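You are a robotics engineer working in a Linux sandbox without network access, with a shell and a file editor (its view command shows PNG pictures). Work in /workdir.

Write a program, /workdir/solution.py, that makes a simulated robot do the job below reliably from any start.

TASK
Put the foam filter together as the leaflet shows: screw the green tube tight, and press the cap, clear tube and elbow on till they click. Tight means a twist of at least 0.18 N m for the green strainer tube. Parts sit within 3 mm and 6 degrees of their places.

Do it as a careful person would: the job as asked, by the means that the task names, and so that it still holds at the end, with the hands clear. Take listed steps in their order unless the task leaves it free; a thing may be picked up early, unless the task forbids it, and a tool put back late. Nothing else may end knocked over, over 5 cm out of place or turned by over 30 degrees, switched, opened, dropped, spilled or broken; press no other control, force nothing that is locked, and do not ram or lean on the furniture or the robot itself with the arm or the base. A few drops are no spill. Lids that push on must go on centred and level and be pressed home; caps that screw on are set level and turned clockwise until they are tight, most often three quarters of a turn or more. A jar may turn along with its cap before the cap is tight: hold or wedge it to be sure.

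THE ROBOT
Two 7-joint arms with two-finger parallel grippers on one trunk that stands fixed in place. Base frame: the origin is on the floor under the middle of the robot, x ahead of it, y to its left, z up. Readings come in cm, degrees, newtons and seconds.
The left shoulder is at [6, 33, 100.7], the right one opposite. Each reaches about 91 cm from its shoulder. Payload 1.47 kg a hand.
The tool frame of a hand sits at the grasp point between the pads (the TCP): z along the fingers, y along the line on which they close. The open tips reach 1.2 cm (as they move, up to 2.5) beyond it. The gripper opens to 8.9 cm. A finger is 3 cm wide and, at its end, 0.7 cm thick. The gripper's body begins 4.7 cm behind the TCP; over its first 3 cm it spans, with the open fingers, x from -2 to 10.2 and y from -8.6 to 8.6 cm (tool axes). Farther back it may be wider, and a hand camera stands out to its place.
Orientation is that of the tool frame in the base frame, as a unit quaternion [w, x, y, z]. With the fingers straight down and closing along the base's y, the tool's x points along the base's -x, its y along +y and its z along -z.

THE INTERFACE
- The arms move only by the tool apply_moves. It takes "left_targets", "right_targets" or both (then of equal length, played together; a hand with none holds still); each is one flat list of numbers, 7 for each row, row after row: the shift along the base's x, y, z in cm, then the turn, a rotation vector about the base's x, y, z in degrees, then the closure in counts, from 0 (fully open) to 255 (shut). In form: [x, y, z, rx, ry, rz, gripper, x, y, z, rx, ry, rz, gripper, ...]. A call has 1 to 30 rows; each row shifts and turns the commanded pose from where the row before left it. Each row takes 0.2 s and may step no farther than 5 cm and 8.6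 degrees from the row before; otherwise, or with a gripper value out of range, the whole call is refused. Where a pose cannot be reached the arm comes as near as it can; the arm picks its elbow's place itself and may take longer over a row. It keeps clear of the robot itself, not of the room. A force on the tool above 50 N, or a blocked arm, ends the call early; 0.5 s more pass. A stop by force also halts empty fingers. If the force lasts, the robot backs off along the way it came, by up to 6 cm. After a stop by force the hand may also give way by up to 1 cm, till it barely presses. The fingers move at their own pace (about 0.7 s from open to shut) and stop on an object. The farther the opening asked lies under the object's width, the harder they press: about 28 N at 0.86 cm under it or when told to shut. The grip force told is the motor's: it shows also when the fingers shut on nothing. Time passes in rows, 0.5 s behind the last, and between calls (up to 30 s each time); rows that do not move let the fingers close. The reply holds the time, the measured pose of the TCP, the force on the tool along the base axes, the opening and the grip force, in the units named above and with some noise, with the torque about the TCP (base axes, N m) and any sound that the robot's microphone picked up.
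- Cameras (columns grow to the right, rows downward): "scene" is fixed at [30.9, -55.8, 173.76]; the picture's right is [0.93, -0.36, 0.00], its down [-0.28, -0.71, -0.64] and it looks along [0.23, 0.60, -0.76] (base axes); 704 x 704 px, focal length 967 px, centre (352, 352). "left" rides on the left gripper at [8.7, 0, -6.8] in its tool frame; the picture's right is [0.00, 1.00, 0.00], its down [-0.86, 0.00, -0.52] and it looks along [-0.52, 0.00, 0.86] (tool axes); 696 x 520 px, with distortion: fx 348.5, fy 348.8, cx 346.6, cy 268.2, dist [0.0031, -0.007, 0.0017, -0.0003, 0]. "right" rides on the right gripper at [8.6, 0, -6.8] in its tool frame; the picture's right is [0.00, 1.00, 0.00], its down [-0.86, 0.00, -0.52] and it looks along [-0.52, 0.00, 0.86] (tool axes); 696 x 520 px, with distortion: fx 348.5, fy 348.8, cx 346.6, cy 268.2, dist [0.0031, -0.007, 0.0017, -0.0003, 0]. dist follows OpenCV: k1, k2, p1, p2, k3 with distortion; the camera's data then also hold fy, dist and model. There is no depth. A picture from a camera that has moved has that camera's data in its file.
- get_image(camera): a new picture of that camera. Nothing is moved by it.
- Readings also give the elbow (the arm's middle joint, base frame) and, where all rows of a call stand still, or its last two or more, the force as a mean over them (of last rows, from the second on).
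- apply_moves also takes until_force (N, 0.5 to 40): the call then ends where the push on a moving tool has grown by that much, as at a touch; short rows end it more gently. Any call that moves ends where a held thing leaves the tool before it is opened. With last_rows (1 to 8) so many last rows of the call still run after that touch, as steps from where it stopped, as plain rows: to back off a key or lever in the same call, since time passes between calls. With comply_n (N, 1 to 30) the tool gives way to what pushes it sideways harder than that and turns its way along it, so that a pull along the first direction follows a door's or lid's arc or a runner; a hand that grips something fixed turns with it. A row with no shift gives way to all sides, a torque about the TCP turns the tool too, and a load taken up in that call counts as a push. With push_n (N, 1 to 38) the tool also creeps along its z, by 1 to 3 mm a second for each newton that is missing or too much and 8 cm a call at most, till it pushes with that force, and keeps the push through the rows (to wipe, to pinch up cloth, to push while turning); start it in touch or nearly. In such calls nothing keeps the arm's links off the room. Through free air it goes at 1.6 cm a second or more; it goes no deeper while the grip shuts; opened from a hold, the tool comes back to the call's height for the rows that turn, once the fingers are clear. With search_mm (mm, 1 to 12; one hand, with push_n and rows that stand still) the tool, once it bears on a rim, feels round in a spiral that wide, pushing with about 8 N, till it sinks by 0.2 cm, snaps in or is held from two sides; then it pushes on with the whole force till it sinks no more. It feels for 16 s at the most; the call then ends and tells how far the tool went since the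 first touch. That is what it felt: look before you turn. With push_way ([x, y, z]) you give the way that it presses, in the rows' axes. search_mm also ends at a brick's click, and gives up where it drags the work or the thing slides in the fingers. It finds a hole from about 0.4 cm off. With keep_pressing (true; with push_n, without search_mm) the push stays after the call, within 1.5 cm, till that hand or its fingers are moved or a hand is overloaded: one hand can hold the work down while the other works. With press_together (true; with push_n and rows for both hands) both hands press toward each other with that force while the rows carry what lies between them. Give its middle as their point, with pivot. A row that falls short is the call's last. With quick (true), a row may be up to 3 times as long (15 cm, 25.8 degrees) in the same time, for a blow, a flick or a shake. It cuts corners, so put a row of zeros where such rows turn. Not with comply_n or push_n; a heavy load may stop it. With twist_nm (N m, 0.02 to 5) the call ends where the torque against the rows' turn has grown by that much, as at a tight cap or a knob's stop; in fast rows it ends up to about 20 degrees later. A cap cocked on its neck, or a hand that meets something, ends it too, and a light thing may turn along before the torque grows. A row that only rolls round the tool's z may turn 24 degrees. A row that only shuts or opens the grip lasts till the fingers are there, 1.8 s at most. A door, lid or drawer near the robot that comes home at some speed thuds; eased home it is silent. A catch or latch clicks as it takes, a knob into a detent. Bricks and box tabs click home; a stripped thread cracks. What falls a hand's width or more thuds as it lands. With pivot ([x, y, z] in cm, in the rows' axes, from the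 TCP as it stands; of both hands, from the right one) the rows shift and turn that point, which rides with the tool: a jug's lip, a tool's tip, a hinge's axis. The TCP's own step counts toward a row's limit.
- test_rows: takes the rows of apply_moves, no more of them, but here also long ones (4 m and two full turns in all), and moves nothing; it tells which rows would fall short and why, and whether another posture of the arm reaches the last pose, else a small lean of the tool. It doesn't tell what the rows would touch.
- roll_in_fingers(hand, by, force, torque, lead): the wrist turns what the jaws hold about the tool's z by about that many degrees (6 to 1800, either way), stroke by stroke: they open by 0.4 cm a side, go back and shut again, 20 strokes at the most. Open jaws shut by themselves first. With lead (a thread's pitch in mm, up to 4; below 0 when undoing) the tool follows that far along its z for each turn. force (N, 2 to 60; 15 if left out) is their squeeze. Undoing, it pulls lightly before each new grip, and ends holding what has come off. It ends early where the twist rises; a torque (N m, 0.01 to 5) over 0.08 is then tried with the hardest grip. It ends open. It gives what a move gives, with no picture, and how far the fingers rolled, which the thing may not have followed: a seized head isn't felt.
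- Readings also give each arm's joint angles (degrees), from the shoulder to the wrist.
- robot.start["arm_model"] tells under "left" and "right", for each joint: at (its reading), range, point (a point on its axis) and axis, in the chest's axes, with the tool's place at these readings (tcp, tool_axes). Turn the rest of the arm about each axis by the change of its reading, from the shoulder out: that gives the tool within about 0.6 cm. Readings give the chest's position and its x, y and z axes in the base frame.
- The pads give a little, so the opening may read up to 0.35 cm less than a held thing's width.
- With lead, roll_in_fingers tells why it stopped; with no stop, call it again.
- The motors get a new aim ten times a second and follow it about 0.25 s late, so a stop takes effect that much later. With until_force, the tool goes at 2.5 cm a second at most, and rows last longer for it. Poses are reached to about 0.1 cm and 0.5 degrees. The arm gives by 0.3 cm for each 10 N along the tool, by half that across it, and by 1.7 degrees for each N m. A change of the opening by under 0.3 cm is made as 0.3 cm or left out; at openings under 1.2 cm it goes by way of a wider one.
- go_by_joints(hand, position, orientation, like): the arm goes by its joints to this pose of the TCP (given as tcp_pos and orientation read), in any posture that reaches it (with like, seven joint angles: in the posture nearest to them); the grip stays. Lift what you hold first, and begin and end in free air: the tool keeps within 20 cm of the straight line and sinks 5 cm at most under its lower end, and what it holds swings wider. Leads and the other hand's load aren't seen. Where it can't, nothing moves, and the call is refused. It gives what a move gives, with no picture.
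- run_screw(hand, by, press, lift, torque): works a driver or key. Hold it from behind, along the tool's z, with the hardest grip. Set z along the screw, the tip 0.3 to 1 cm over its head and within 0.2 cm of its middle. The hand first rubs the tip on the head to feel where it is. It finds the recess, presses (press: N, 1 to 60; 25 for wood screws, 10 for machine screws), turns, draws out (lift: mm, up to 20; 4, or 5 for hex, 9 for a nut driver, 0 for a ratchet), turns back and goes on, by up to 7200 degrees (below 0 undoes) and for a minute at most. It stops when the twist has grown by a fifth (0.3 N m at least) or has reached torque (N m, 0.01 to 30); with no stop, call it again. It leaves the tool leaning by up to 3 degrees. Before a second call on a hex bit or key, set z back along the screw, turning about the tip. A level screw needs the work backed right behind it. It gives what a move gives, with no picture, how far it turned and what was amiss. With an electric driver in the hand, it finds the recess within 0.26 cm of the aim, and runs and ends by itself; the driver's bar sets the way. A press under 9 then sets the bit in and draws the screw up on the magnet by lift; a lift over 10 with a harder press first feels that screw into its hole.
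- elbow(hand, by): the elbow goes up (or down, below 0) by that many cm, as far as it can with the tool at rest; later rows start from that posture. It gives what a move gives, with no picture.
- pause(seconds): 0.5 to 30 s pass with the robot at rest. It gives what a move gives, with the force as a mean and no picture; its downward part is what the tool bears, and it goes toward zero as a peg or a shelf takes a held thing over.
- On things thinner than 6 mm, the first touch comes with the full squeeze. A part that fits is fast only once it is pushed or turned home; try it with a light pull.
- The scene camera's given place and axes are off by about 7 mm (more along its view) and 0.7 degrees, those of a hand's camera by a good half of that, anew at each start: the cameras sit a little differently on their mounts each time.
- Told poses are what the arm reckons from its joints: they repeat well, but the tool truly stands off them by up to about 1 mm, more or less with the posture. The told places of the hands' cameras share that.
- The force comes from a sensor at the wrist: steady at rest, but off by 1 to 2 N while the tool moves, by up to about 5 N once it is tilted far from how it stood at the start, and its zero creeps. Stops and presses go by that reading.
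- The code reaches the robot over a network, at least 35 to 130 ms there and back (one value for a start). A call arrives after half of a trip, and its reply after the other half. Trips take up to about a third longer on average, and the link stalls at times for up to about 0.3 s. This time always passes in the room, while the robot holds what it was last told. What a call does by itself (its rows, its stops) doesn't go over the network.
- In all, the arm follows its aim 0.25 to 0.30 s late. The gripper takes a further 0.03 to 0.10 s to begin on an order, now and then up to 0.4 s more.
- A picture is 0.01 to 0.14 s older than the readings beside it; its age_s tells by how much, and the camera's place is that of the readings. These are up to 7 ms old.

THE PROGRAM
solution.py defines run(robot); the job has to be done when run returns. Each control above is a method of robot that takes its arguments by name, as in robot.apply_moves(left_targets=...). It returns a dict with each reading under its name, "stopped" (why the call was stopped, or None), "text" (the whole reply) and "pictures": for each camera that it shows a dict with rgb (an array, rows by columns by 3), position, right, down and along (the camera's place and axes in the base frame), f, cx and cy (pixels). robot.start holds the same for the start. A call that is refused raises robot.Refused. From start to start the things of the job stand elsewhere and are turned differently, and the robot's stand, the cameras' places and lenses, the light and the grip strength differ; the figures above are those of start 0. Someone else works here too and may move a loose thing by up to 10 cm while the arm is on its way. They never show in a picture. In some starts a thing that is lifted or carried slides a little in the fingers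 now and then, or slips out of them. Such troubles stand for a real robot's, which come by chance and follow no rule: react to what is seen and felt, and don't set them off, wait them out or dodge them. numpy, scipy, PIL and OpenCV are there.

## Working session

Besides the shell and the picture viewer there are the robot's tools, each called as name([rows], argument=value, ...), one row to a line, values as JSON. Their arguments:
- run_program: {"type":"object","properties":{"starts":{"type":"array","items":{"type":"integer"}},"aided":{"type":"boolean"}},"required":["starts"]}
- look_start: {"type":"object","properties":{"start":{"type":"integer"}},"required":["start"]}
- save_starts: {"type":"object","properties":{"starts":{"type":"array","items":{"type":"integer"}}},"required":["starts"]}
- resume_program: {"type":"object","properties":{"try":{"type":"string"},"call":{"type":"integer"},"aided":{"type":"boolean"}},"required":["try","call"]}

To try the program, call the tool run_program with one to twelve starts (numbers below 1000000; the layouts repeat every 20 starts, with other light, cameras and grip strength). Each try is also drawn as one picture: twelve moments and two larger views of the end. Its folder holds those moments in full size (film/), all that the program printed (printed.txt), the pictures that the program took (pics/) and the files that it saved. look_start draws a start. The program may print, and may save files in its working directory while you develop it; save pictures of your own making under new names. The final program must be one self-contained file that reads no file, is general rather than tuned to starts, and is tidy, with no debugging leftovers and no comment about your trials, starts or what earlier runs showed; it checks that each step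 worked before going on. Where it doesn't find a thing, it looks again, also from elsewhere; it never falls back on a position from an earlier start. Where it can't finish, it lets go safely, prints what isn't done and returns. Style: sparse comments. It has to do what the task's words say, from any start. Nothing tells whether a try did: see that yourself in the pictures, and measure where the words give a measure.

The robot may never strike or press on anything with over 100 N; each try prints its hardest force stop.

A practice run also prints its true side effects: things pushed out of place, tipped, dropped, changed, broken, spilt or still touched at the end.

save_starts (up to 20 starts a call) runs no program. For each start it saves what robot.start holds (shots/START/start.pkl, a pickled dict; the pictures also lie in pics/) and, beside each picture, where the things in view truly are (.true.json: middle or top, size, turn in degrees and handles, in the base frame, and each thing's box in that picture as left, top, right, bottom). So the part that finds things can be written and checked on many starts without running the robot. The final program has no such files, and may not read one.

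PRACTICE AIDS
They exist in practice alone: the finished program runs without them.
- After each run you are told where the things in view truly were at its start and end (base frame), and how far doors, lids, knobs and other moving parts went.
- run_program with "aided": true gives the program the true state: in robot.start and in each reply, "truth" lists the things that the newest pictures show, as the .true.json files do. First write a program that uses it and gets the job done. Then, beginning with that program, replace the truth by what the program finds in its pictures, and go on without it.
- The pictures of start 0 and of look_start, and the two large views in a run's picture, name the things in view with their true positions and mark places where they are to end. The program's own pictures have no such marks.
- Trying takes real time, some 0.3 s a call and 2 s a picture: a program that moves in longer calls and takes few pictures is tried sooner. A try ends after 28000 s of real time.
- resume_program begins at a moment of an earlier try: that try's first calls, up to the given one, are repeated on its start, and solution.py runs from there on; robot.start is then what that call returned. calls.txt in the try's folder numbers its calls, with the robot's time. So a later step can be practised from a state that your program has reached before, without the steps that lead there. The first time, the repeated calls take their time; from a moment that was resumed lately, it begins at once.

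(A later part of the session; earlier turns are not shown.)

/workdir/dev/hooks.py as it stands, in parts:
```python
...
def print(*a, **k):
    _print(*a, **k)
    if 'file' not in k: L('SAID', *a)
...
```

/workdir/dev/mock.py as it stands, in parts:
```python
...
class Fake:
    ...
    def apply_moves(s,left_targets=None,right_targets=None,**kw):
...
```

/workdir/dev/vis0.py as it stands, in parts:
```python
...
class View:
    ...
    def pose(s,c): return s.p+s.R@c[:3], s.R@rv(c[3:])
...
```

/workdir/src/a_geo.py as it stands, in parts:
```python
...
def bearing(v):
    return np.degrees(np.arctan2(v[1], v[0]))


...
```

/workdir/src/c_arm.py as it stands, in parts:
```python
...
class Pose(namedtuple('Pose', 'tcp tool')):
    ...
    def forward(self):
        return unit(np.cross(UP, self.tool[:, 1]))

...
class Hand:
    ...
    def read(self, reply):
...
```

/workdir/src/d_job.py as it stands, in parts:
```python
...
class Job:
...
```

run_program(starts=[201,202,203,204,205,206,207,209,210,211])

```text
start 201: the program ran to its end; ended at 588 s after 419 calls; force stops 0; side effects: none; picture: runs/021_start201/film.png
truly, at the start (base frame, cm): weighted filter foot middle [59.8, 5.7, 77.9], turned 152.0 degrees; ceramic bead cartridge middle [59.3, 35.9, 76.7], turned -76.0 degrees; coarse black foam ring middle [51.7, 23.3, 76.5], turned -76.0 degrees; medium blue foam ring middle [49.2, 33.4, 76.3], turned -76.0 degrees; fine yellow foam ring middle [61.8, 25.8, 76.2], turned -76.0 degrees; blue air stone middle [51.1, -19.4, 76.9], turned -88.0 degrees; green strainer tube middle [56.4, -13.7, 79.1], turned -88.0 degrees; black filter cap middle [44.9, -14.2, 76.6], turned -88.0 degrees; clear lift tube middle [56.8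, -25.2, 78.4], turned -88.0 degrees; black outlet elbow middle [46.0, -25.6, 77.2], turned 2.0 degrees; foam tray middle [55.5, 29.6, 75.6], turned -76.0 degrees; fittings tray middle [50.6, -19.5, 75.7], turned -88.0 degrees
truly, at the end (base frame, cm): weighted filter foot middle [59.8, 5.6, 77.9], turned 150.0 degrees; ceramic bead cartridge middle [59.8, 5.6, 78.3], turned -108.0 degrees; coarse black foam ring middle [59.8, 5.6, 81.5], turned -78.0 degrees; medium blue foam ring middle [59.7, 5.6, 83.5], turned -105.0 degrees; fine yellow foam ring middle [59.7, 5.6, 85.2], turned -99.0 degrees; blue air stone middle [59.8, 5.5, 84.7], turned -70.0 degrees; green strainer tube middle [59.8, 5.6, 83.3], turned -80.0 degrees; black filter cap middle [59.8, 5.6, 87.3], turned 36.0 degrees; clear lift tube middle [59.8, 5.6, 90.5], turned -61.0 degrees; foam tray middle [55.5, 29.6, 75.6], turned -76.0 degrees; fittings tray middle [50.6, -19.4, 75.7], turned -88.0 degrees; tare key middle [69.4, -36.5, 77.7], slid to -0.0 (shut 0.0, open 0.2); on/off key middle [70.3, -33.7, 77.7], slid to -0.0 (shut 0.0, open 0.2); right near flap middle [82.0, 53.6, 95.0], turned to 0.1 degrees (shut 90.0, open 0.0); digital scale middle [77.1, -33.5, 76.9], turned -109.0 degrees; foam filter leaflet middle [81.0, 15.5, 88.3], turned -90.0 degrees
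truly, parts that move: right near flap turns from 90 (shut) to 0 (open) degrees: 0.1 at the start, 0.1 to 0.1 on the way, 0.1 at the end; tare key slides from 0 (shut) to 2 (open) mm: -0 at the start, -0 to -0 on the way, -0 at the end; on/off key slides from 0 (shut) to 2 (open) mm: -0 at the start, -0 to -0 on the way, -0 at the end; tape roll turns from 0 (shut) to 360 (open) degrees: 0 at the start, 0 to 0 on the way, 0 at the end
The filter is put together.

start 202: the program ran to its end; ended at 622 s after 428 calls; force stops 0; side effects: none; picture: runs/021_start202/film.png
truly, at the start (base frame, cm): weighted filter foot middle [76.5, -0.4, 77.9], turned -106.0 degrees; ceramic bead cartridge middle [75.6, 32.6, 76.7], turned -87.0 degrees; coarse black foam ring middle [65.7, 21.8, 76.5], turned -87.0 degrees; medium blue foam ring middle [65.2, 32.1, 76.3], turned -87.0 degrees; fine yellow foam ring middle [76.1, 22.3, 76.2], turned -87.0 degrees; blue air stone middle [67.2, -25.1, 76.9], turned -91.0 degrees; green strainer tube middle [72.8, -19.7, 79.1], turned -91.0 degrees; black filter cap middle [61.3, -19.5, 76.6], turned -91.0 degrees; clear lift tube middle [72.6, -31.2, 78.4], turned -91.0 degrees; black outlet elbow middle [61.8, -31.0, 77.2], turned -1.0 degrees
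truly, at the end (base frame, cm): weighted filter foot middle [76.3, -0.4, 77.9], turned -105.0 degrees; ceramic bead cartridge middle [76.3, -0.4, 78.3], turned -111.0 degrees; coarse black foam ring middle [76.3, -0.4, 81.5], turned -101.0 degrees; medium blue foam ring middle [76.3, -0.4, 83.5], turned -107.0 degrees; fine yellow foam ring middle [76.3, -0.4, 85.2], turned -100.0 degrees; blue air stone middle [76.3, -0.4, 84.7], turned -77.0 degrees; green strainer tube middle [76.3, -0.4, 83.3], turned -82.0 degrees; black filter cap middle [76.3, -0.4, 87.3], turned 25.0 degrees; black outlet elbow middle [76.9, -0.1, 94.3], turned 25.0 degrees; fittings tray middle [66.7, -25.1, 75.7], turned -91.0 degrees; foam tray middle [70.7, 27.2, 75.6], turned -87.0 degrees; tare key middle [84.4, -36.5, 77.7], slid to -0.0 (shut 0.0, open 0.2); on/off key middle [85.3, -33.7, 77.7], slid to -0.0 (shut 0.0, open 0.2)
truly, parts that move: tare key slides from 0 (shut) to 2 (open) mm: -0 at the start, -0 to -0 on the way, -0 at the end; on/off key slides from 0 (shut) to 2 (open) mm: -0 at the start, -0 to -0 on the way, -0 at the end
The filter is put together.

start 203: the program ran to its end; ended at 645 s after 439 calls; force stops 0; side effects: none; picture: runs/021_start203/film.png
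truly, at the start (base frame, cm): weighted filter foot middle [55.6, 15.2, 77.9], turned 127.0 degrees; ceramic bead cartridge middle [56.9, 43.5, 76.7], turned -88.0 degrees; coarse black foam ring middle [46.9, 32.7, 76.5], turned -88.0 degrees; medium blue foam ring middle [46.5, 43.1, 76.3], turned -88.0 degrees; fine yellow foam ring middle [57.3, 33.1, 76.2], turned -88.0 degrees; blue air stone middle [52.3, -15.1, 76.9], turned -90.0 degrees; green strainer tube middle [57.8, -9.7, 79.1], turned -90.0 degrees; black filter cap middle [46.3, -9.6, 76.6], turned -90.0 degrees; clear lift tube middle [57.8, -21.2, 78.4], turned -90.0 degrees; black outlet elbow middle [47.0, -21.1, 77.2], turned 0.0 degrees; foam tray middle [51.9, 38.1, 75.6], turned -88.0 degrees; fittings tray middle [51.8, -15.1, 75.7], turned -90.0 degrees; foam filter leaflet middle [79.1, 26.5, 88.3], turned -87.0 degrees
truly, at the end (base frame, cm): weighted filter foot middle [55.5, 15.4, 77.9], turned 129.0 degrees; ceramic bead cartridge middle [55.5, 15.4, 78.3], turned -117.0 degrees; coarse black foam ring middle [55.5, 15.4, 81.5], turned -107.0 degrees; medium blue foam ring middle [55.5, 15.4, 83.5], turned -123.0 degrees; fine yellow foam ring middle [55.5, 15.4, 85.2], turned -107.0 degrees; black filter cap middle [55.5, 15.4, 87.3], turned 29.0 degrees; clear lift tube middle [55.5, 15.4, 90.5], turned -60.0 degrees; black outlet elbow middle [56.1, 15.8, 94.3], turned 28.0 degrees; foam tray middle [51.9, 38.1, 75.6], turned -88.0 degrees; tare key middle [69.4, -26.5, 77.7], slid to -0.0 (shut 0.0, open 0.2); on/off key middle [70.3, -23.7, 77.7], slid to -0.0 (shut 0.0, open 0.2); fittings tray middle [51.8, -15.2, 75.7], turned -90.0 degrees; foam filter leaflet middle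 [79.1, 26.5, 88.3], turned -87.0 degrees; digital scale middle [77.1, -23.5, 76.9], turned -108.0 degrees; plastic scoop middle [68.5, -64.1, 77.1], turned 90.0 degrees
truly, parts that move: tare key slides from 0 (shut) to 2 (open) mm: -0 at the start, -0 to -0 on the way, -0 at the end; on/off key slides from 0 (shut) to 2 (open) mm: -0 at the start, -0 to -0 on the way, -0 at the end
The filter is put together.

start 204: the program ran to its end; ended at 607 s after 429 calls; force stops 0; side effects: none; picture: runs/021_start204/film.png
truly, at the start (base frame, cm): weighted filter foot middle [67.9, -2.5, 77.9], turned -76.0 degrees; ceramic bead cartridge middle [69.8, 30.6, 76.7], turned -90.0 degrees; coarse black foam ring middle [59.4, 20.2, 76.5], turned -90.0 degrees; medium blue foam ring middle [59.4, 30.6, 76.3], turned -90.0 degrees; fine yellow foam ring middle [69.8, 20.2, 76.2], turned -90.0 degrees; blue air stone middle [61.3, -24.4, 76.9], turned -90.0 degrees; green strainer tube middle [66.7, -18.9, 79.1], turned -90.0 degrees; black filter cap middle [55.2, -18.9, 76.6], turned -90.0 degrees; clear lift tube middle [66.8, -30.4, 78.4], turned -90.0 degrees; black outlet elbow middle [56.0, -30.4, 77.2], turned 0.0 degrees; fittings tray middle [60.8, -24.4, 75.7], turned -90.0 degrees
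truly, at the end (base frame, cm): weighted filter foot middle [67.8, -2.7, 77.9], turned -81.0 degrees; ceramic bead cartridge middle [67.9, -2.7, 78.3], turned -123.0 degrees; coarse black foam ring middle [67.9, -2.7, 81.5], turned -104.0 degrees; medium blue foam ring middle [67.8, -2.6, 83.5], turned -115.0 degrees; fine yellow foam ring middle [67.8, -2.7, 85.2], turned -108.0 degrees; blue air stone middle [67.8, -2.7, 84.7], turned -64.0 degrees; green strainer tube middle [67.8, -2.7, 83.3], turned -89.0 degrees; black filter cap middle [67.8, -2.7, 87.3], turned 27.0 degrees; clear lift tube middle [67.8, -2.7, 90.5], turned -67.0 degrees; black outlet elbow middle [68.5, -2.3, 94.3], turned 28.0 degrees; fittings tray middle [60.7, -24.5, 75.7], turned -90.0 degrees; foam tray middle [64.6, 25.4, 75.6], turned -90.0 degrees; tare key middle [79.4, -41.5, 77.7], slid to -0.0 (shut 0.0, open 0.2); on/off key middle [80.3, -38.7, 77.7], slid to -0.0 (shut 0.0, open 0.2); twisted tape scrap middle [76.5, 46.8, 75.3], turned -112.0 degrees
truly, parts that move: tare key slides from 0 (shut) to 2 (open) mm: -0 at the start, -0 to -0 on the way, -0 at the end; on/off key slides from 0 (shut) to 2 (open) mm: -0 at the start, -0 to -0 on the way, -0 at the end; tape roll turns from 0 (shut) to 360 (open) degrees: 0 at the start, 0 to 0 on the way, 0 at the end
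The filter is put together.

start 205: the program ran to its end; ended at 711 s after 468 calls; force stops 0; side effects: none; picture: runs/021_start205/film.png
truly, at the start (base frame, cm): weighted filter foot middle [76.5, 6.1, 77.9], turned -70.0 degrees; ceramic bead cartridge middle [71.1, 34.7, 76.7], turned -78.0 degrees; coarse black foam ring middle [63.0, 22.4, 76.5], turned -78.0 degrees; medium blue foam ring middle [60.9, 32.6, 76.3], turned -78.0 degrees; fine yellow foam ring middle [73.2, 24.5, 76.2], turned -78.0 degrees; blue air stone middle [66.1, -26.0, 76.9], turned -95.0 degrees; green strainer tube middle [72.0, -21.0, 79.1], turned -95.0 degrees; black filter cap middle [60.6, -20.0, 76.6], turned -95.0 degrees; clear lift tube middle [71.0, -32.5, 78.4], turned -95.0 degrees; black outlet elbow middle [60.3, -31.5, 77.2], turned -5.0 degrees; foam tray middle [67.0, 28.6, 75.6], turned -78.0 degrees
truly, at the end (base frame, cm): weighted filter foot middle [77.0, 6.0, 77.9], turned -73.0 degrees; ceramic bead cartridge middle [77.0, 6.0, 78.3], turned -104.0 degrees; coarse black foam ring middle [77.0, 6.0, 81.5], turned -74.0 degrees; medium blue foam ring middle [77.0, 6.0, 83.5], turned -97.0 degrees; fine yellow foam ring middle [77.0, 6.0, 85.2], turned -95.0 degrees; black filter cap middle [77.0, 6.0, 87.3], turned 26.0 degrees; clear lift tube middle [77.0, 6.0, 90.5], turned -66.0 degrees; black outlet elbow middle [77.6, 6.4, 94.3], turned 28.0 degrees; fittings tray middle [65.6, -25.8, 75.7], turned -95.0 degrees; foam tray middle [67.0, 28.6, 75.6], turned -78.0 degrees; tare key middle [84.4, -36.5, 77.7], slid to -0.0 (shut 0.0, open 0.2); on/off key middle [85.3, -33.7, 77.7], slid to -0.0 (shut 0.0, open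 0.2)
truly, parts that move: tare key slides from 0 (shut) to 2 (open) mm: -0 at the start, -0 to -0 on the way, -0 at the end; on/off key slides from 0 (shut) to 2 (open) mm: -0 at the start, -0 to -0 on the way, -0 at the end; right near flap turns from 90 (shut) to 0 (open) degrees: 0.1 at the start, 0.1 to 0.1 on the way, 0.1 at the end
The filter is put together.

start 206: the program ran to its end; ended at 618 s after 415 calls; force stops 0; side effects: none; picture: runs/021_start206/film.png
truly, at the start (base frame, cm): weighted filter foot middle [66.3, -0.8, 77.9], turned 103.0 degrees; ceramic bead cartridge middle [68.0, 25.4, 76.7], turned -98.0 degrees; coarse black foam ring middle [56.3, 16.5, 76.5], turned -98.0 degrees; medium blue foam ring middle [57.7, 26.8, 76.3], turned -98.0 degrees; fine yellow foam ring middle [66.6, 15.1, 76.2], turned -98.0 degrees; blue air stone middle [61.7, -33.4, 76.9], turned -88.0 degrees; green strainer tube middle [67.0, -27.8, 79.1], turned -88.0 degrees; black filter cap middle [55.5, -28.1, 76.6], turned -88.0 degrees; clear lift tube middle [67.4, -39.3, 78.4], turned -88.0 degrees; black outlet elbow middle [56.6, -39.6, 77.2], turned 2.0 degrees; fittings tray middle [61.2, -33.5, 75.7], turned -88.0 degrees; foam tray middle [62.1, 21.0, 75.6], turned -98.0 degrees; on/off key middle [80.3, -43.7, 77.7], slid to -0.0 (shut 0.0, open 0.2); tare key middle [79.4, -46.5, 77.7], slid to -0.0 (shut 0.0, open 0.2)
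truly, at the end (base frame, cm): weighted filter foot middle [66.2, -0.9, 77.9], turned 103.0 degrees; ceramic bead cartridge middle [66.2, -0.8, 78.3], turned -120.0 degrees; coarse black foam ring middle [66.3, -0.9, 81.5], turned -106.0 degrees; medium blue foam ring middle [66.3, -0.9, 83.5], turned -122.0 degrees; fine yellow foam ring middle [66.3, -0.9, 85.2], turned -108.0 degrees; green strainer tube middle [66.2, -0.9, 83.3], turned -71.0 degrees; black filter cap middle [66.2, -0.9, 87.3], turned 29.0 degrees; clear lift tube middle [66.2, -0.9, 90.5], turned -54.0 degrees; black outlet elbow middle [66.9, -0.5, 94.3], turned 30.0 degrees; fittings tray middle [61.2, -33.5, 75.7], turned -88.0 degrees; foam tray middle [62.1, 21.0, 75.6], turned -98.0 degrees; twisted tape scrap middle [76.5, 41.8, 75.3], turned -112.0 degrees; on/off key middle [80.3, -43.7, 77.7], slid to -0.0 (shut 0.0, open 0.2); tare key middle [79.4, -46.5, 77.7], slid to -0.0 (shut 0.0, open 0.2); right near flap middle [92.0, 43.6, 95.0], turned to 0.1 degrees (shut 90.0, open 0.0)
truly, parts that move: on/off key slides from 0 (shut) to 2 (open) mm: -0 at the start, -0 to -0 on the way, -0 at the end; tare key slides from 0 (shut) to 2 (open) mm: -0 at the start, -0 to -0 on the way, -0 at the end; right near flap turns from 90 (shut) to 0 (open) degrees: 0.1 at the start, 0.1 to 0.1 on the way, 0.1 at the end; tape roll turns from 0 (shut) to 360 (open) degrees: 0 at the start, 0 to 0 on the way, 0 at the end
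The filter is put together.

start 207: the program ran to its end; ended at 586 s after 423 calls; force stops 0; side effects: none; picture: runs/021_start207/film.png
truly, at the start (base frame, cm): weighted filter foot middle [60.1, 18.4, 77.9], turned 96.0 degrees; ceramic bead cartridge middle [61.4, 44.0, 76.7], turned -83.0 degrees; coarse black foam ring middle [52.4, 32.3, 76.5], turned -83.0 degrees; medium blue foam ring middle [51.1, 42.6, 76.3], turned -83.0 degrees; fine yellow foam ring middle [62.7, 33.6, 76.2], turned -83.0 degrees; blue air stone middle [56.9, -6.9, 76.9], turned -89.0 degrees; green strainer tube middle [62.3, -1.3, 79.1], turned -89.0 degrees; black filter cap middle [50.8, -1.4, 76.6], turned -89.0 degrees; clear lift tube middle [62.4, -12.8, 78.4], turned -89.0 degrees; black outlet elbow middle [51.6, -12.9, 77.2], turned 1.0 degrees; fittings tray middle [56.4, -6.9, 75.7], turned -89.0 degrees; foam tray middle [56.9, 38.1, 75.6], turned -83.0 degrees; on/off key middle [75.3, -23.7, 77.7], slid to -0.0 (shut 0.0, open 0.2); tare key middle [74.4, -26.5, 77.7], slid to -0.0 (shut 0.0, open 0.2)
truly, at the end (base frame, cm): weighted filter foot middle [59.9, 18.4, 77.9], turned 91.0 degrees; ceramic bead cartridge middle [59.9, 18.4, 78.3], turned -114.0 degrees; coarse black foam ring middle [60.0, 18.3, 81.5], turned -88.0 degrees; medium blue foam ring middle [60.0, 18.3, 83.5], turned -92.0 degrees; fine yellow foam ring middle [60.0, 18.3, 85.2], turned -96.0 degrees; black filter cap middle [59.9, 18.4, 87.3], turned 31.0 degrees; clear lift tube middle [59.9, 18.4, 90.5], turned -65.0 degrees; black outlet elbow middle [60.5, 18.7, 94.3], turned 32.0 degrees; foam tray middle [56.9, 38.1, 75.6], turned -83.0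 degrees; tare key middle [74.4, -26.5, 77.7], slid to -0.0 (shut 0.0, open 0.2); foam filter leaflet middle [82.1, 26.3, 88.3], turned -94.0 degrees; on/off key middle [75.3, -23.7, 77.7], slid to -0.0 (shut 0.0, open 0.2); fittings tray middle [56.3, -6.9, 75.7], turned -90.0 degrees; digital scale middle [82.1, -23.5, 76.9], turned -109.0 degrees
truly, parts that move: on/off key slides from 0 (shut) to 2 (open) mm: -0 at the start, -0 to -0 on the way, -0 at the end; tare key slides from 0 (shut) to 2 (open) mm: -0 at the start, -0 to -0 on the way, -0 at the end
The filter is put together.

start 209: the program ran to its end; ended at 570 s after 413 calls; force stops 0; side effects: none; picture: runs/021_start209/film.png
truly, at the start (base frame, cm): weighted filter foot middle [57.3, -8.2, 77.9], turned -162.0 degrees; ceramic bead cartridge middle [59.2, 23.4, 76.7], turned -75.0 degrees; coarse black foam ring middle [51.8, 10.7, 76.5], turned -75.0 degrees; medium blue foam ring middle [49.1, 20.8, 76.3], turned -75.0 degrees; fine yellow foam ring middle [61.8, 13.3, 76.2], turned -75.0 degrees; blue air stone middle [51.7, -34.5, 76.9], turned -93.0 degrees; green strainer tube middle [57.5, -29.3, 79.1], turned -93.0 degrees; black filter cap middle [46.0, -28.8, 76.6], turned -93.0 degrees; clear lift tube middle [56.9, -40.8, 78.4], turned -93.0 degrees; black outlet elbow middle [46.2, -40.3, 77.2], turned -3.0 degrees; fittings tray middle [51.2, -34.5, 75.7], turned -93.0 degrees; foam tray middle [55.5, 17.0, 75.6], turned -75.0 degrees; on/off key middle [70.3, -43.7, 77.7], slid to -0.0 (shut 0.0, open 0.2); tare key middle [69.4, -46.5, 77.7], slid to -0.0 (shut 0.0, open 0.2); digital scale middle [77.1, -43.5, 76.9], turned -109.0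 degrees
truly, at the end (base frame, cm): weighted filter foot middle [57.4, -8.2, 77.9], turned -161.0 degrees; ceramic bead cartridge middle [57.4, -8.2, 78.3], turned -103.0 degrees; coarse black foam ring middle [57.4, -8.2, 81.5], turned -88.0 degrees; medium blue foam ring middle [57.4, -8.2, 83.5], turned -92.0 degrees; fine yellow foam ring middle [57.4, -8.1, 85.2], turned -93.0 degrees; blue air stone middle [57.3, -8.1, 84.7], turned -54.0 degrees; green strainer tube middle [57.4, -8.2, 83.3], turned -77.0 degrees; black filter cap middle [57.4, -8.2, 87.3], turned 25.0 degrees; clear lift tube middle [57.4, -8.2, 90.5], turned -59.0 degrees; black outlet elbow middle [58.0, -7.9, 94.3], turned 26.0 degrees; fittings tray middle [51.2, -34.5, 75.7], turned -93.0 degrees; foam tray middle [55.5, 17.0, 75.6], turned -75.0 degrees; on/off key middle [70.3, -43.7, 77.7], slid to -0.0 (shut 0.0, open 0.2); tare key middle [69.4, -46.5, 77.7], slid to -0.0 (shut 0.0, open 0.2); digital scale middle [77.1, -43.5, 76.9], turned -109.0 degrees
truly, parts that move: on/off key slides from 0 (shut) to 2 (open) mm: -0 at the start, -0 to -0 on the way, -0 at the end; tare key slides from 0 (shut) to 2 (open) mm: -0 at the start, -0 to -0 on the way, -0 at the end; box near wall turns from 0 (shut) to 90 (open) degrees: -0 at the start, -0 to -0 on the way, -0 at the end
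The filter is put together.

start 210: the program ran to its end; ended at 589 s after 427 calls; force stops 0; side effects: none; picture: runs/021_start210/film.png
truly, at the start (base frame, cm): weighted filter foot middle [63.4, -1.9, 77.9], turned -180.0 degrees; ceramic bead cartridge middle [57.1, 26.0, 76.7], turned -79.0 degrees; coarse black foam ring middle [48.9, 13.8, 76.5], turned -79.0 degrees; medium blue foam ring middle [46.9, 24.0, 76.3], turned -79.0 degrees; fine yellow foam ring middle [59.1, 15.8, 76.2], turned -79.0 degrees; blue air stone middle [52.2, -33.3, 76.9], turned -89.0 degrees; green strainer tube middle [57.6, -27.7, 79.1], turned -89.0 degrees; black filter cap middle [46.1, -27.9, 76.6], turned -89.0 degrees; clear lift tube middle [57.8, -39.2, 78.4], turned -89.0 degrees; black outlet elbow middle [47.0, -39.4, 77.2], turned 1.0 degrees; foam tray middle [53.0, 19.9, 75.6], turned -79.0 degrees; fittings tray middle [51.7, -33.3, 75.7], turned -89.0 degrees; twisted tape scrap middle [66.5, 41.8, 75.3], turned -112.0 degrees; foam filter leaflet middle [81.0, 5.5, 88.3], turned -90.0 degrees; tape strip middle [77.8, 33.3, 80.1], turned -79.0 degrees
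truly, at the end (base frame, cm): weighted filter foot middle [63.3, -1.9, 77.9], turned -179.0 degrees; ceramic bead cartridge middle [63.3, -2.0, 78.3], turned -102.0 degrees; coarse black foam ring middle [63.3, -1.9, 81.5], turned -95.0 degrees; medium blue foam ring middle [63.4, -2.0, 83.5], turned -95.0 degrees; fine yellow foam ring middle [63.4, -1.9, 85.2], turned -85.0 degrees; green strainer tube middle [63.3, -1.9, 83.3], turned -73.0 degrees; black filter cap middle [63.3, -1.9, 87.3], turned 30.0 degrees; fittings tray middle [51.7, -33.3, 75.7], turned -89.0 degrees; foam tray middle [53.0, 19.9, 75.6], turned -79.0 degrees; twisted tape scrap middle [66.5, 41.8, 75.3], turned -112.0 degrees; on/off key middle [70.3, -43.7, 77.7], slid to -0.0 (shut 0.0, open 0.2); tare key middle [69.4, -46.5, 77.7], slid to -0.0 (shut 0.0, open 0.2); digital scale middle [77.1, -43.5, 76.9], turned -109.0 degrees; tape dispenser middle [81.9, 34.1, 77.7], turned -79.0 degrees
truly, parts that move: tape roll turns from 0 (shut) to 360 (open) degrees: 0 at the start, 0 to 0 on the way, 0 at the end; on/off key slides from 0 (shut) to 2 (open) mm: -0 at the start, -0 to -0 on the way, -0 at the end; tare key slides from 0 (shut) to 2 (open) mm: -0 at the start, -0 to -0 on the way, -0 at the end
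The filter is put together.

start 211: the program ran to its end; ended at 600 s after 423 calls; force stops 0; side effects: none; picture: runs/021_start211/film.png
truly, at the start (base frame, cm): weighted filter foot middle [62.2, 21.2, 77.9], turned 82.0 degrees; ceramic bead cartridge middle [60.7, 47.8, 76.7], turned -90.0 degrees; coarse black foam ring middle [50.2, 37.5, 76.5], turned -90.0 degrees; medium blue foam ring middle [50.3, 47.9, 76.3], turned -90.0 degrees; fine yellow foam ring middle [60.6, 37.4, 76.2], turned -90.0 degrees; blue air stone middle [55.8, -13.0, 76.9], turned -88.0 degrees; green strainer tube middle [61.2, -7.4, 79.1], turned -88.0 degrees; black filter cap middle [49.7, -7.7, 76.6], turned -88.0 degrees; clear lift tube middle [61.5, -18.9, 78.4], turned -88.0 degrees; black outlet elbow middle [50.7, -19.1, 77.2], turned 2.0 degrees; foam tray middle [55.5, 42.7, 75.6], turned -90.0 degrees; fittings tray middle [55.3, -13.0, 75.7], turned -88.0 degrees; foam filter leaflet middle [84.1, 26.8, 88.3], turned -91.0 degrees
truly, at the end (base frame, cm): weighted filter foot middle [62.1, 21.3, 77.9], turned 80.0 degrees; fine yellow foam ring middle [62.2, 21.3, 85.2], turned -111.0 degrees; black filter cap middle [62.1, 21.3, 87.3], turned 35.0 degrees; clear lift tube middle [62.1, 21.3, 90.5], turned -57.0 degrees; black outlet elbow middle [62.7, 21.7, 94.3], turned 36.0 degrees; foam tray middle [55.5, 42.7, 75.6], turned -90.0 degrees; fittings tray middle [55.3, -13.0, 75.7], turned -89.0 degrees; tare key middle [74.4, -26.5, 77.7], slid to -0.0 (shut 0.0, open 0.2); on/off key middle [75.3, -23.7, 77.7], slid to -0.0 (shut 0.0, open 0.2); foam filter leaflet middle [84.1, 26.8, 88.3], turned -91.0 degrees; digital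 scale middle [82.1, -23.5, 76.9], turned -109.0 degrees
truly, parts that move: on/off key slides from 0 (shut) to 2 (open) mm: -0 at the start, -0 to -0 on the way, -0 at the end; tare key slides from 0 (shut) to 2 (open) mm: -0 at the start, -0 to -0 on the way, -0 at the end; right near flap turns from 90 (shut) to 0 (open) degrees: 0.1 at the start, 0.1 to 0.1 on the way, 0.1 at the end; right lower flap turns from 90 (shut) to 0 (open) degrees: 0 at the start, 0 to 0 on the way, 0 at the end
The filter is put together.
```

View /workdir/runs/021_start210/film.png

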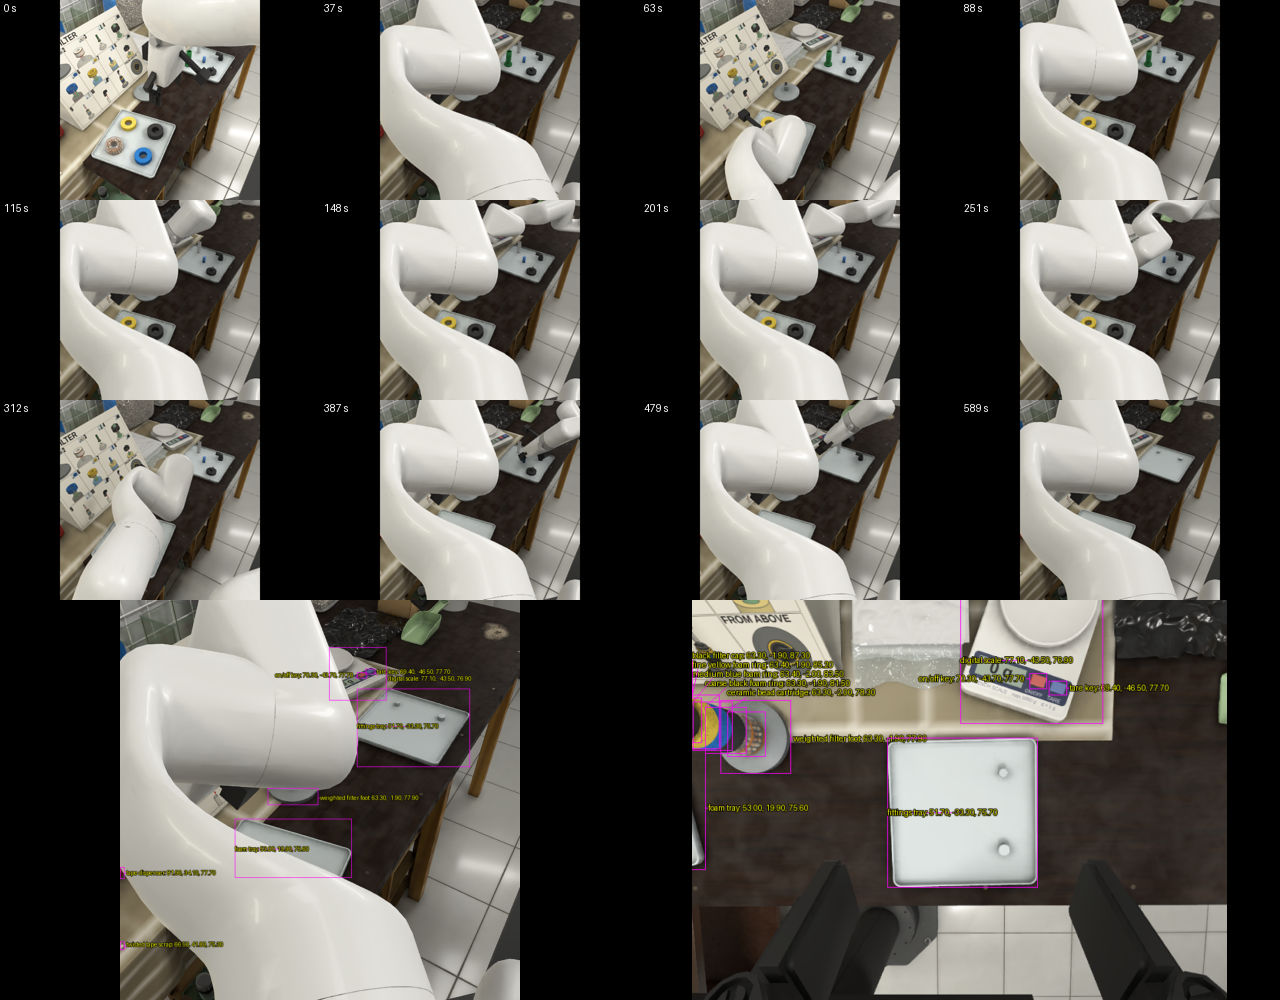

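```bash
cd /workdir && ls runs/021_start210/film runs/021_start210/pics | head -40; ls runs/021_start210/pics | tail -6; for s in 201 202 203 204 205 206 207 209 210 211; do echo $s $(cat runs/021_start$s/printed.txt); done
```

```text
runs/021_start210/film:
00_0s.png
01_37s.png
02_63s.png
03_88s.png
04_115s.png
05_148s.png
06_201s.png
07_251s.png
08_312s.png
09_387s.png
10_479s.png
11_589s.png

runs/021_start210/pics:
000_left.json
000_left.png
000_right.json
000_right.png
000_scene.json
000_scene.png
004_left.json
004_left.png
005_right.json
005_right.png
009_left.json
009_left.png
015_left.json
015_left.png
022_right.json
022_right.png
028_right.json
028_right.png
034_left.json
034_left.png
037_left.json
037_left.png
044_left.json
044_left.png
048_left.json
449_right.json
449_right.png
465_right.json
465_right.png
467_right.json
467_right.png
201 The filter is put together.
202 The filter is put together.
203 The filter is put together.
204 The filter is put together.
205 The filter is put together.
206 The filter is put together.
207 The filter is put together.
209 The filter is put together.
210 The filter is put together.
211 The filter is put together.
```

```bash
cd /workdir && cat > dev/last.py <<'E'
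import sys, glob, cv2, numpy as np
ims=[]
for d in sys.argv[1:]:
    fs=sorted(glob.glob(d+'/pics/*.png'))
    for f in fs[-2:-1]:
        im=cv2.imread(f)[40:420,160:540].copy()
        cv2.putText(im,d.split('start')[-1]+' '+f.split('/')[-1],(5,20),0,0.6,(0,0,255),2); ims.append(im)
while len(ims)%4: ims.append(np.zeros_like(ims[0]))
cv2.imwrite('/tmp/m.png',np.vstack([np.hstack(ims[i:i+4]) for i in range(0,len(ims),4)]))
E
python dev/last.py runs/021_*
```

```text
(no output)
```

View /tmp/m.png

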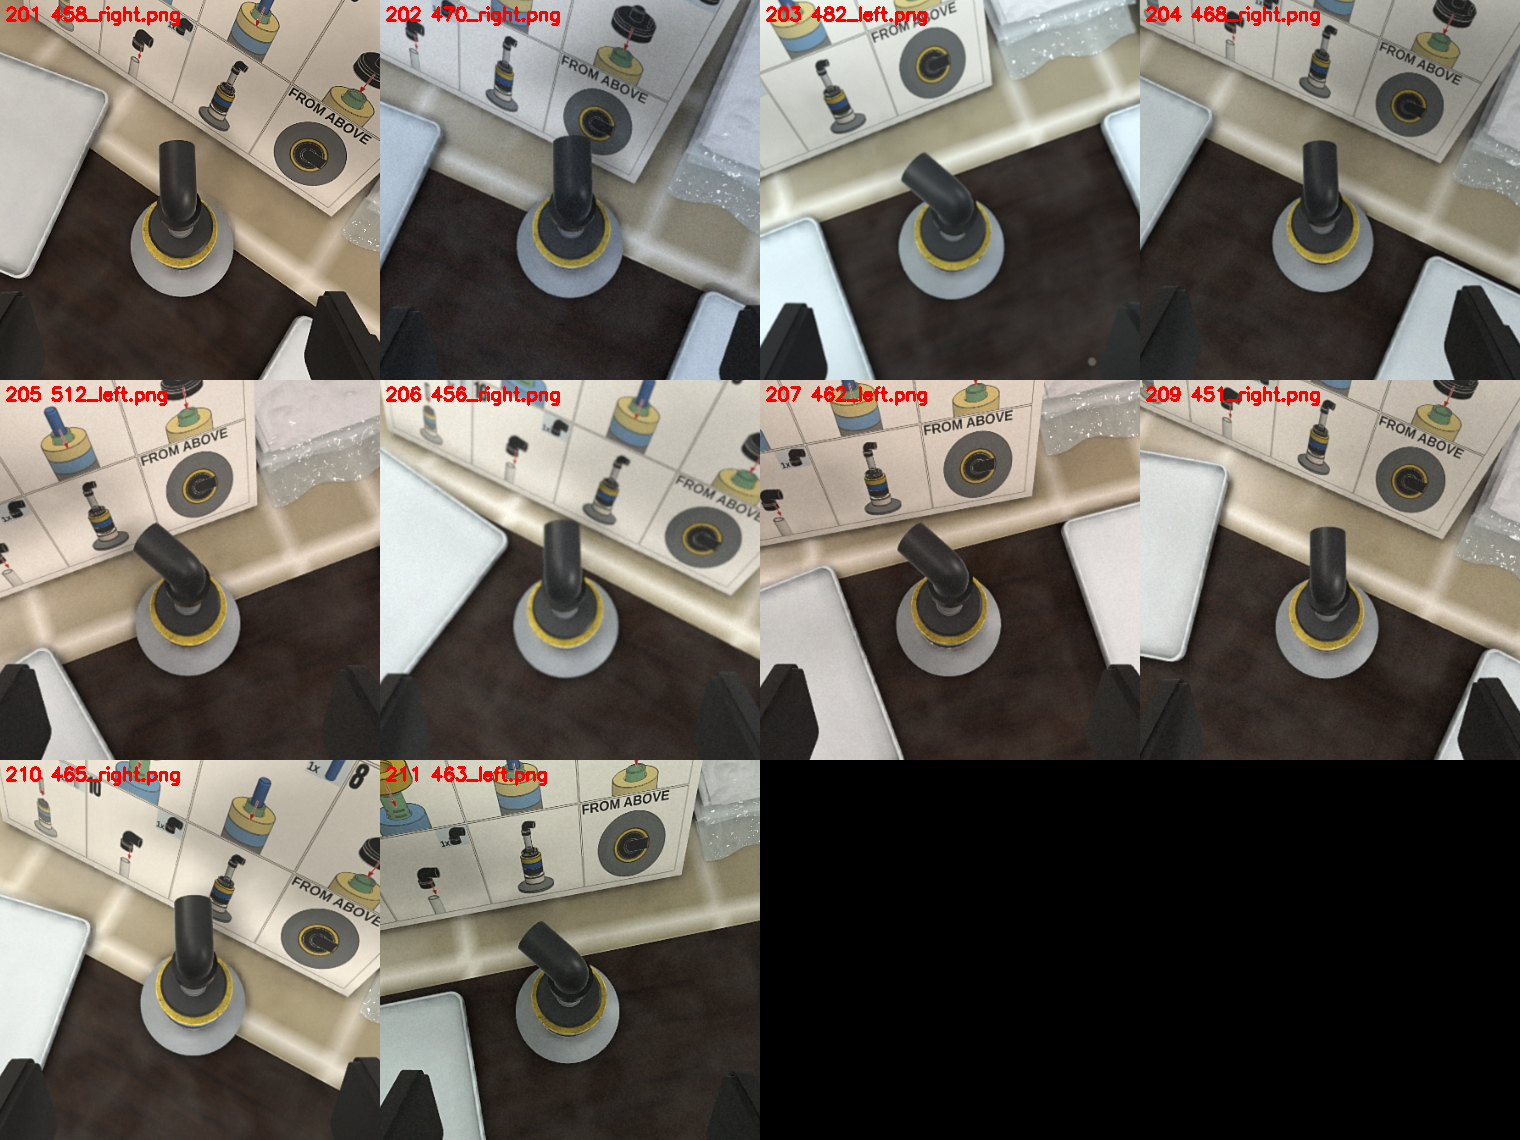

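```bash
cd /workdir && for s in 205 203 202; do echo $s; grep get_image runs/021_start$s/calls.txt | awk '{printf "%s@%d ", $1, $2}'; echo; done; cat dev/off.py | head -40
```

```text
205
3@11 4@11 7@28 11@33 16@40 20@45 25@55 27@57 33@65 36@69 38@71 46@83 48@85 54@94 56@95 62@105 65@109 67@111 79@130 81@131 175@304 177@306 180@310 182@311 188@320 190@323 192@324 202@339 204@341 208@346 210@348 216@356 219@360 221@362 230@375 232@377 234@380 236@381 244@392 246@393 252@402 254@404 256@406 266@419 268@421 273@429 276@431 282@440 285@444 288@447 299@464 301@465 306@474 308@475 314@484 317@489 319@492 331@510 333@511 342@531 344@533 358@552 360@554 364@561 366@562 372@571 376@577 378@579 389@596 391@598 407@620 409@621 413@628 415@629 421@639 425@644 427@646 438@664 440@665 462@703 464@704 
203
3@10 4@10 7@30 11@35 17@43 22@49 28@59 30@61 36@70 39@74 41@75 49@87 51@89 53@91 55@93 61@102 64@106 66@108 77@122 79@124 165@281 167@283 170@287 172@288 178@296 180@299 182@300 192@316 194@317 197@321 199@322 205@330 208@334 210@336 219@349 221@350 224@354 226@355 232@363 234@366 236@367 245@380 247@381 252@388 254@390 260@398 263@402 265@404 275@419 277@420 282@428 284@429 290@438 293@442 295@443 306@460 308@461 319@485 321@486 334@503 336@505 339@510 341@511 347@520 350@525 352@526 368@549 370@551 383@568 385@569 389@575 391@576 397@586 400@591 402@592 414@610 416@611 434@638 436@639 
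202
3@7 4@7 7@27 11@32 16@38 20@43 25@53 27@54 33@62 36@67 38@68 46@80 48@82 54@90 56@92 62@101 64@103 66@105 74@115 76@117 167@281 169@282 175@291 177@292 183@300 185@303 187@305 196@318 198@320 201@324 203@325 209@333 212@338 214@340 223@353 225@354 228@358 230@360 236@368 238@370 240@372 250@386 252@388 257@395 259@397 265@405 268@409 270@411 277@419 279@421 282@426 284@427 290@435 292@438 294@440 302@449 304@451 313@471 315@472 330@492 332@494 335@498 337@499 343@508 346@512 348@514 360@529 362@531 377@551 379@553 382@558 384@560 390@569 393@574 395@576 403@586 405@587 422@613 424@614 
import sys,glob,pickle,time,numpy as np,cv2
exec(''.join(open(f).read() for f in sorted(glob.glob('/workdir/src/[a-z]_*.py'))))
NAMES={'weighted filter foot':'foot','ceramic bead cartridge':'cartridge','coarse black foam ring':'black ring','medium blue foam ring':'blue ring','fine yellow foam ring':'yellow ring','blue air stone':'air stone','green strainer tube':'green tube','black filter cap':'cap','clear lift tube':'clear tube','black outlet elbow':'elbow'}
np.set_printoptions(precision=2,suppress=True,linewidth=200)
def tbody(t):
    k=NAMES[t['name']]; y=t['yaw'] if k in('elbow','cap') else 0
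    p=np.array([*t['centre'][:2],t['foot_top_z'][0]])
    if k=='elbow': p-=spin(y)@[0.7,0,0]
    return Body(k,p,spin(y))
def load(f,mounts=None):
    o=pickle.load(open(f,'rb')); cam,P=list(o['pictures'].items())[0]; st=o['state']
    if 'png' in P: P['rgb']=cv2.imdecode(P['png'],1)
    if mounts is None: mounts=o.get('mounts')
    q=st[cam+'_orientation']
    v=View(P,np.zeros(6) if mounts is None else mounts[cam],np.array(st[cam+'_tcp_pos']),Rotation.from_quat([*q[1:],q[0]]).as_matrix(),st[cam+'_finger_gap'])
    v.cam=cam; v.f=f; v.rgb=P['rgb']; v.st=st; v.tcp=np.array(st[cam+'_tcp_pos']); v.tool=Rotation.from_quat([*q[1:],q[0]]).as_matrix(); v.gap=st[cam+'_finger_gap']
    v.truth={NAMES[t['name']]:tbody(t) for t in o.get('truth',[]) if t['name'] in NAMES}; v.raw=o.get('truth',[])
    return v
def tile(v,bodies,others=(),n=400,text='',gam=.7,pad=10):
    U=np.vstack([v.outline(b,[*bodies,*others])[1] for b in bodies]); c=(U.max(0)+U.min(0))/2; h=(U.max(0)-U.min(0)).max()/2+pad; sc=n/2/h
    M=np.array([[sc,0,n/2-sc*c[0]],[0,sc,n/2-sc*c[1]]])
    t=cv2.warpAffine(v.rgb,M,(n,n),flags=cv2.INTER_CUBIC); t=(255*(t/255.)**gam).astype('uint8')
    fr=cv2.warpAffine(v.free,M,(n,n))>.5; e=cv2.Canny(fr.astype('uint8')*255,50,100)>0; t[e]=(0,255,255)
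    for u in U: cv2.circle(t,tuple(np.round((u-c)*sc+n/2).astype(int)),1,(255,0,0),-1)
    cv2.putText(t,text,(2,14),0,.45,(255,0,255)); return t
def sheet(tiles,cols=4,out='/tmp/m.png'):
    tiles=list(tiles)
    while len(tiles)%cols: tiles.append(np.zeros_like(tiles[0]))
    cv2.imwrite(out,np.vstack([np.hstack(tiles[i:i+cols]) for i in range(0,len(tiles),cols)])[...,::-1])
def calib_truth(views,mount,names=None):
    """bundle adjustment, seeded from the truth"""
    B={}
    for v in views:
        for k,b in v.truth.items():
            if k not in('clear tube',) and (names is None or k in names): B.setdefault(k,b.moved())
    marks=[]
    for v in views:
        for k,b in B.items():
            others=list(B.values())
            if v.rate(b,others).share<.6 or np.linalg.norm(b.place-v.eye)>52: continue
```

```bash
cd /workdir && cat > solution.py <<'E'
def run(robot):
    s = robot.start
    for h in ('left', 'right'):
        print(h, s[h + '_tcp_pos'], s[h + '_orientation'], 'F', s[h + '_contact_force'], 'M', s[h + '_moment'], s[h + '_finger_gap'], s[h + '_finger_force'])
    print(s.get('text', '')[-300:])
E
sed -n 140,164p runs/017_start119/calls.txt | tr '\n' ';'
```

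```text
140 231.0 s apply_moves;141 232.6 s apply_moves;142 236.7 s apply_moves;143 238.3 s apply_moves;144 239.9 s apply_moves;145 241.5 s apply_moves;146 243.1 s apply_moves;147 247.2 s apply_moves;148 249.2 s apply_moves;149 250.8 s apply_moves;150 252.4 s apply_moves;151 254.1 s apply_moves;152 255.9 s apply_moves;153 256.9 s elbow;154 258.9 s apply_moves;155 259.9 s apply_moves;156 260.9 s apply_moves;157 261.6 s apply_moves;158 262.4 s apply_moves;159 263.2 s apply_moves;160 264.0 s apply_moves;161 264.8 s apply_moves;162 265.6 s apply_moves;163 266.3 s apply_moves;164 267.9 s apply_moves;
```

resume_program(try="017_start119", call=160)

```text
start 119: the program ran to its end; ended at 264 s after 0 calls; force stops 0; side effects: filter core is still touched; picture: runs/022_start119/film.png
truly, at the start (base frame, cm): weighted filter foot middle [70.9, 0.5, 77.9], turned 3.0 degrees; ceramic bead cartridge middle [71.3, 31.9, 76.7], turned -90.0 degrees; coarse black foam ring middle [60.9, 21.4, 76.5], turned -90.0 degrees; medium blue foam ring middle [60.9, 31.8, 76.3], turned -90.0 degrees; fine yellow foam ring middle [71.3, 21.5, 76.2], turned -90.0 degrees; blue air stone middle [66.0, -19.0, 76.9], turned -92.0 degrees; green strainer tube middle [71.6, -13.7, 79.1], turned -92.0 degrees; black filter cap middle [60.2, -13.3, 76.6], turned -92.0 degrees; clear lift tube middle [71.3, -25.2, 78.4], turned -92.0 degrees; black outlet elbow middle [60.5, -24.8, 77.2], turned -2.0 degrees; fittings tray middle [65.5, -19.0, 75.7], turned -92.0 degrees
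truly, at the end (base frame, cm): weighted filter foot middle [71.0, 0.4, 77.9], turned -2.0 degrees; ceramic bead cartridge middle [71.0, 0.3, 78.3], turned -120.0 degrees; coarse black foam ring middle [60.9, 21.4, 76.5], turned -90.0 degrees; medium blue foam ring middle [60.9, 31.8, 76.3], turned -90.0 degrees; fine yellow foam ring middle [71.3, 21.5, 76.2], turned -90.0 degrees; blue air stone middle [66.0, -19.0, 76.9], turned -92.0 degrees; green strainer tube middle [71.0, 0.4, 83.3], turned -138.0 degrees; black filter cap middle [60.2, -13.3, 76.6], turned -92.0 degrees; clear lift tube middle [71.3, -25.2, 78.4], turned -92.0 degrees; black outlet elbow middle [60.5, -24.8, 77.2], turned -2.0 degrees; fittings tray middle [65.5, -19.0, 75.7], turned -92.0 degrees; foam tray middle [66.1, 26.7, 75.6], turned -90.0 degrees; foam filter leaflet middle [95.4, 16.7, 88.3], turned -88.0 degrees; on/off key middle [85.3, -33.7, 77.7], slid to -0.0 (shut 0.0, open 0.2); polythene bag middle [105.4, -16.4, 78.2]; polythene bag middle [105.6, -16.0, 77.8]
truly, parts that move: tare key slides from 0 (shut) to 2 (open) mm: -0 at the start, -0 to -0 on the way, -0 at the end; on/off key slides from 0 (shut) to 2 (open) mm: -0 at the start, -0 to -0 on the way, -0 at the end; tape roll turns from 0 (shut) to 360 (open) degrees: 0 at the start, 0 to 0 on the way, 0 at the end
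left [51.3, 32.93, 106.7] [-0.002, 0.972, 0.001, 0.236] F [-0.1, 0.5, -0.1] M [-0.07, -0.03, -0.01] 8.88 0.1
right [70.49, 0.55, 83.79] [0.052, 0.925, -0.15, 0.346] F [3.9, 0.1, 18.6] M [-0.02, 0.08, 0.12] 2.37 25.9
2.37
right_finger_force: 25.9
right_joint angles: [-7.0, 74.1, 75.2, 81.2, -113.4, 80.0, 96.8]
right_elbow: [34.99, -31.4, 107.4]
right joints allow a turn about the tool's z of: [80.0, -270.0]
chest position: [-0.03, 0.0, 100.7]
chest axes: [[1.0, 0.0, 0.0003], [0.0, 1.0, 0.0], [-0.0003, 0.0, 1.0]]
```

```bash
cd /workdir && cat > /tmp/probe_tail.py <<'E'

def run(robot):
    job = Job(robot)
    hand = job.hands[1]
    place = np.array([71.0, 0.4, 80.05])
    def tw(): return hand.moment[2] + np.cross(hand.pose.tcp - place, hand.force)[2] / 100
    def rows(a):
        return hand.robot.apply_moves(right_targets=[0, 0, 0, 0, 0, a, 255 * (1 - 1.37 / 8.9)] + [0, 0, 0, 0, 0, 0, 255 * (1 - 1.37 / 8.9)] * 2, pivot=(place - hand.pose.tcp).tolist())
    for a in (0, 0, 0, -1, -1, -1, -1, 1, 1, 1, 1):
        hand.read(rows(a))
        print(a, round(bearing(hand.pose.forward()), 1), 'twist', round(tw(), 3), hand.force, hand.sounds)
E
cat src/a_geo.py src/b_vis.py src/c_arm.py src/d_job.py /tmp/probe_tail.py > solution.py
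```

```text
(no output)
```

resume_program(try="017_start119", call=160)

```text
start 119: the program ran to its end; ended at 277 s after 11 calls; force stops 0; side effects: filter core is still touched; picture: runs/023_start119/film.png
truly, at the start (base frame, cm): weighted filter foot middle [70.9, 0.5, 77.9], turned 3.0 degrees; ceramic bead cartridge middle [71.3, 31.9, 76.7], turned -90.0 degrees; coarse black foam ring middle [60.9, 21.4, 76.5], turned -90.0 degrees; medium blue foam ring middle [60.9, 31.8, 76.3], turned -90.0 degrees; fine yellow foam ring middle [71.3, 21.5, 76.2], turned -90.0 degrees; blue air stone middle [66.0, -19.0, 76.9], turned -92.0 degrees; green strainer tube middle [71.6, -13.7, 79.1], turned -92.0 degrees; black filter cap middle [60.2, -13.3, 76.6], turned -92.0 degrees; clear lift tube middle [71.3, -25.2, 78.4], turned -92.0 degrees; black outlet elbow middle [60.5, -24.8, 77.2], turned -2.0 degrees; fittings tray middle [65.5, -19.0, 75.7], turned -92.0 degrees
truly, at the end (base frame, cm): weighted filter foot middle [71.0, 0.3, 77.9], turned -3.0 degrees; ceramic bead cartridge middle [71.0, 0.3, 78.3], turned -121.0 degrees; coarse black foam ring middle [60.9, 21.4, 76.5], turned -90.0 degrees; medium blue foam ring middle [60.9, 31.8, 76.3], turned -90.0 degrees; fine yellow foam ring middle [71.3, 21.5, 76.2], turned -90.0 degrees; blue air stone middle [66.0, -19.0, 76.9], turned -92.0 degrees; green strainer tube middle [71.0, 0.3, 83.3], turned -139.0 degrees; black filter cap middle [60.2, -13.3, 76.6], turned -92.0 degrees; clear lift tube middle [71.3, -25.2, 78.4], turned -92.0 degrees; black outlet elbow middle [60.5, -24.8, 77.2], turned -2.0 degrees; fittings tray middle [65.5, -19.0, 75.7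], turned -92.0 degrees; foam tray middle [66.1, 26.7, 75.6], turned -90.0 degrees; foam filter leaflet middle [95.4, 16.7, 88.3], turned -88.0 degrees; polythene bag middle [105.4, -16.4, 78.2]; polythene bag middle [105.6, -16.0, 77.8]; polythene bag pack middle [103.7, -14.7, 75.7], turned -91.0 degrees
0 -18.3 twist 0.104 [ 3.31  0.13 18.64] []
0 -18.3 twist 0.075 [ 3.14  0.   18.67] []
0 -18.3 twist 0.086 [ 2.97 -0.08 18.68] []
-1 -18.8 twist 0.4 [ 3.43 -0.91 18.85] []
-1 -19.8 twist 0.43 [ 3.31 -0.89 19.07] []
-1 -21.0 twist 0.39 [ 2.16 -0.71 18.87] []
-1 -22.0 twist 0.44 [ 3.02 -0.97 19.25] []
1 -21.8 twist -0.007 [-0.14 -2.26 19.72] []
1 -21.0 twist -0.131 [ 1.34 -0.29 18.55] []
1 -20.0 twist -0.147 [ 1.02 -0.91 18.64] []
1 -19.0 twist -0.072 [ 1.76 -0.17 18.34] []
```

```bash
cd /workdir && cp old/v1.py solution.py && md5sum solution.py
```

```text
febbfe86e905211943689d6304dfb4d7  solution.py
```

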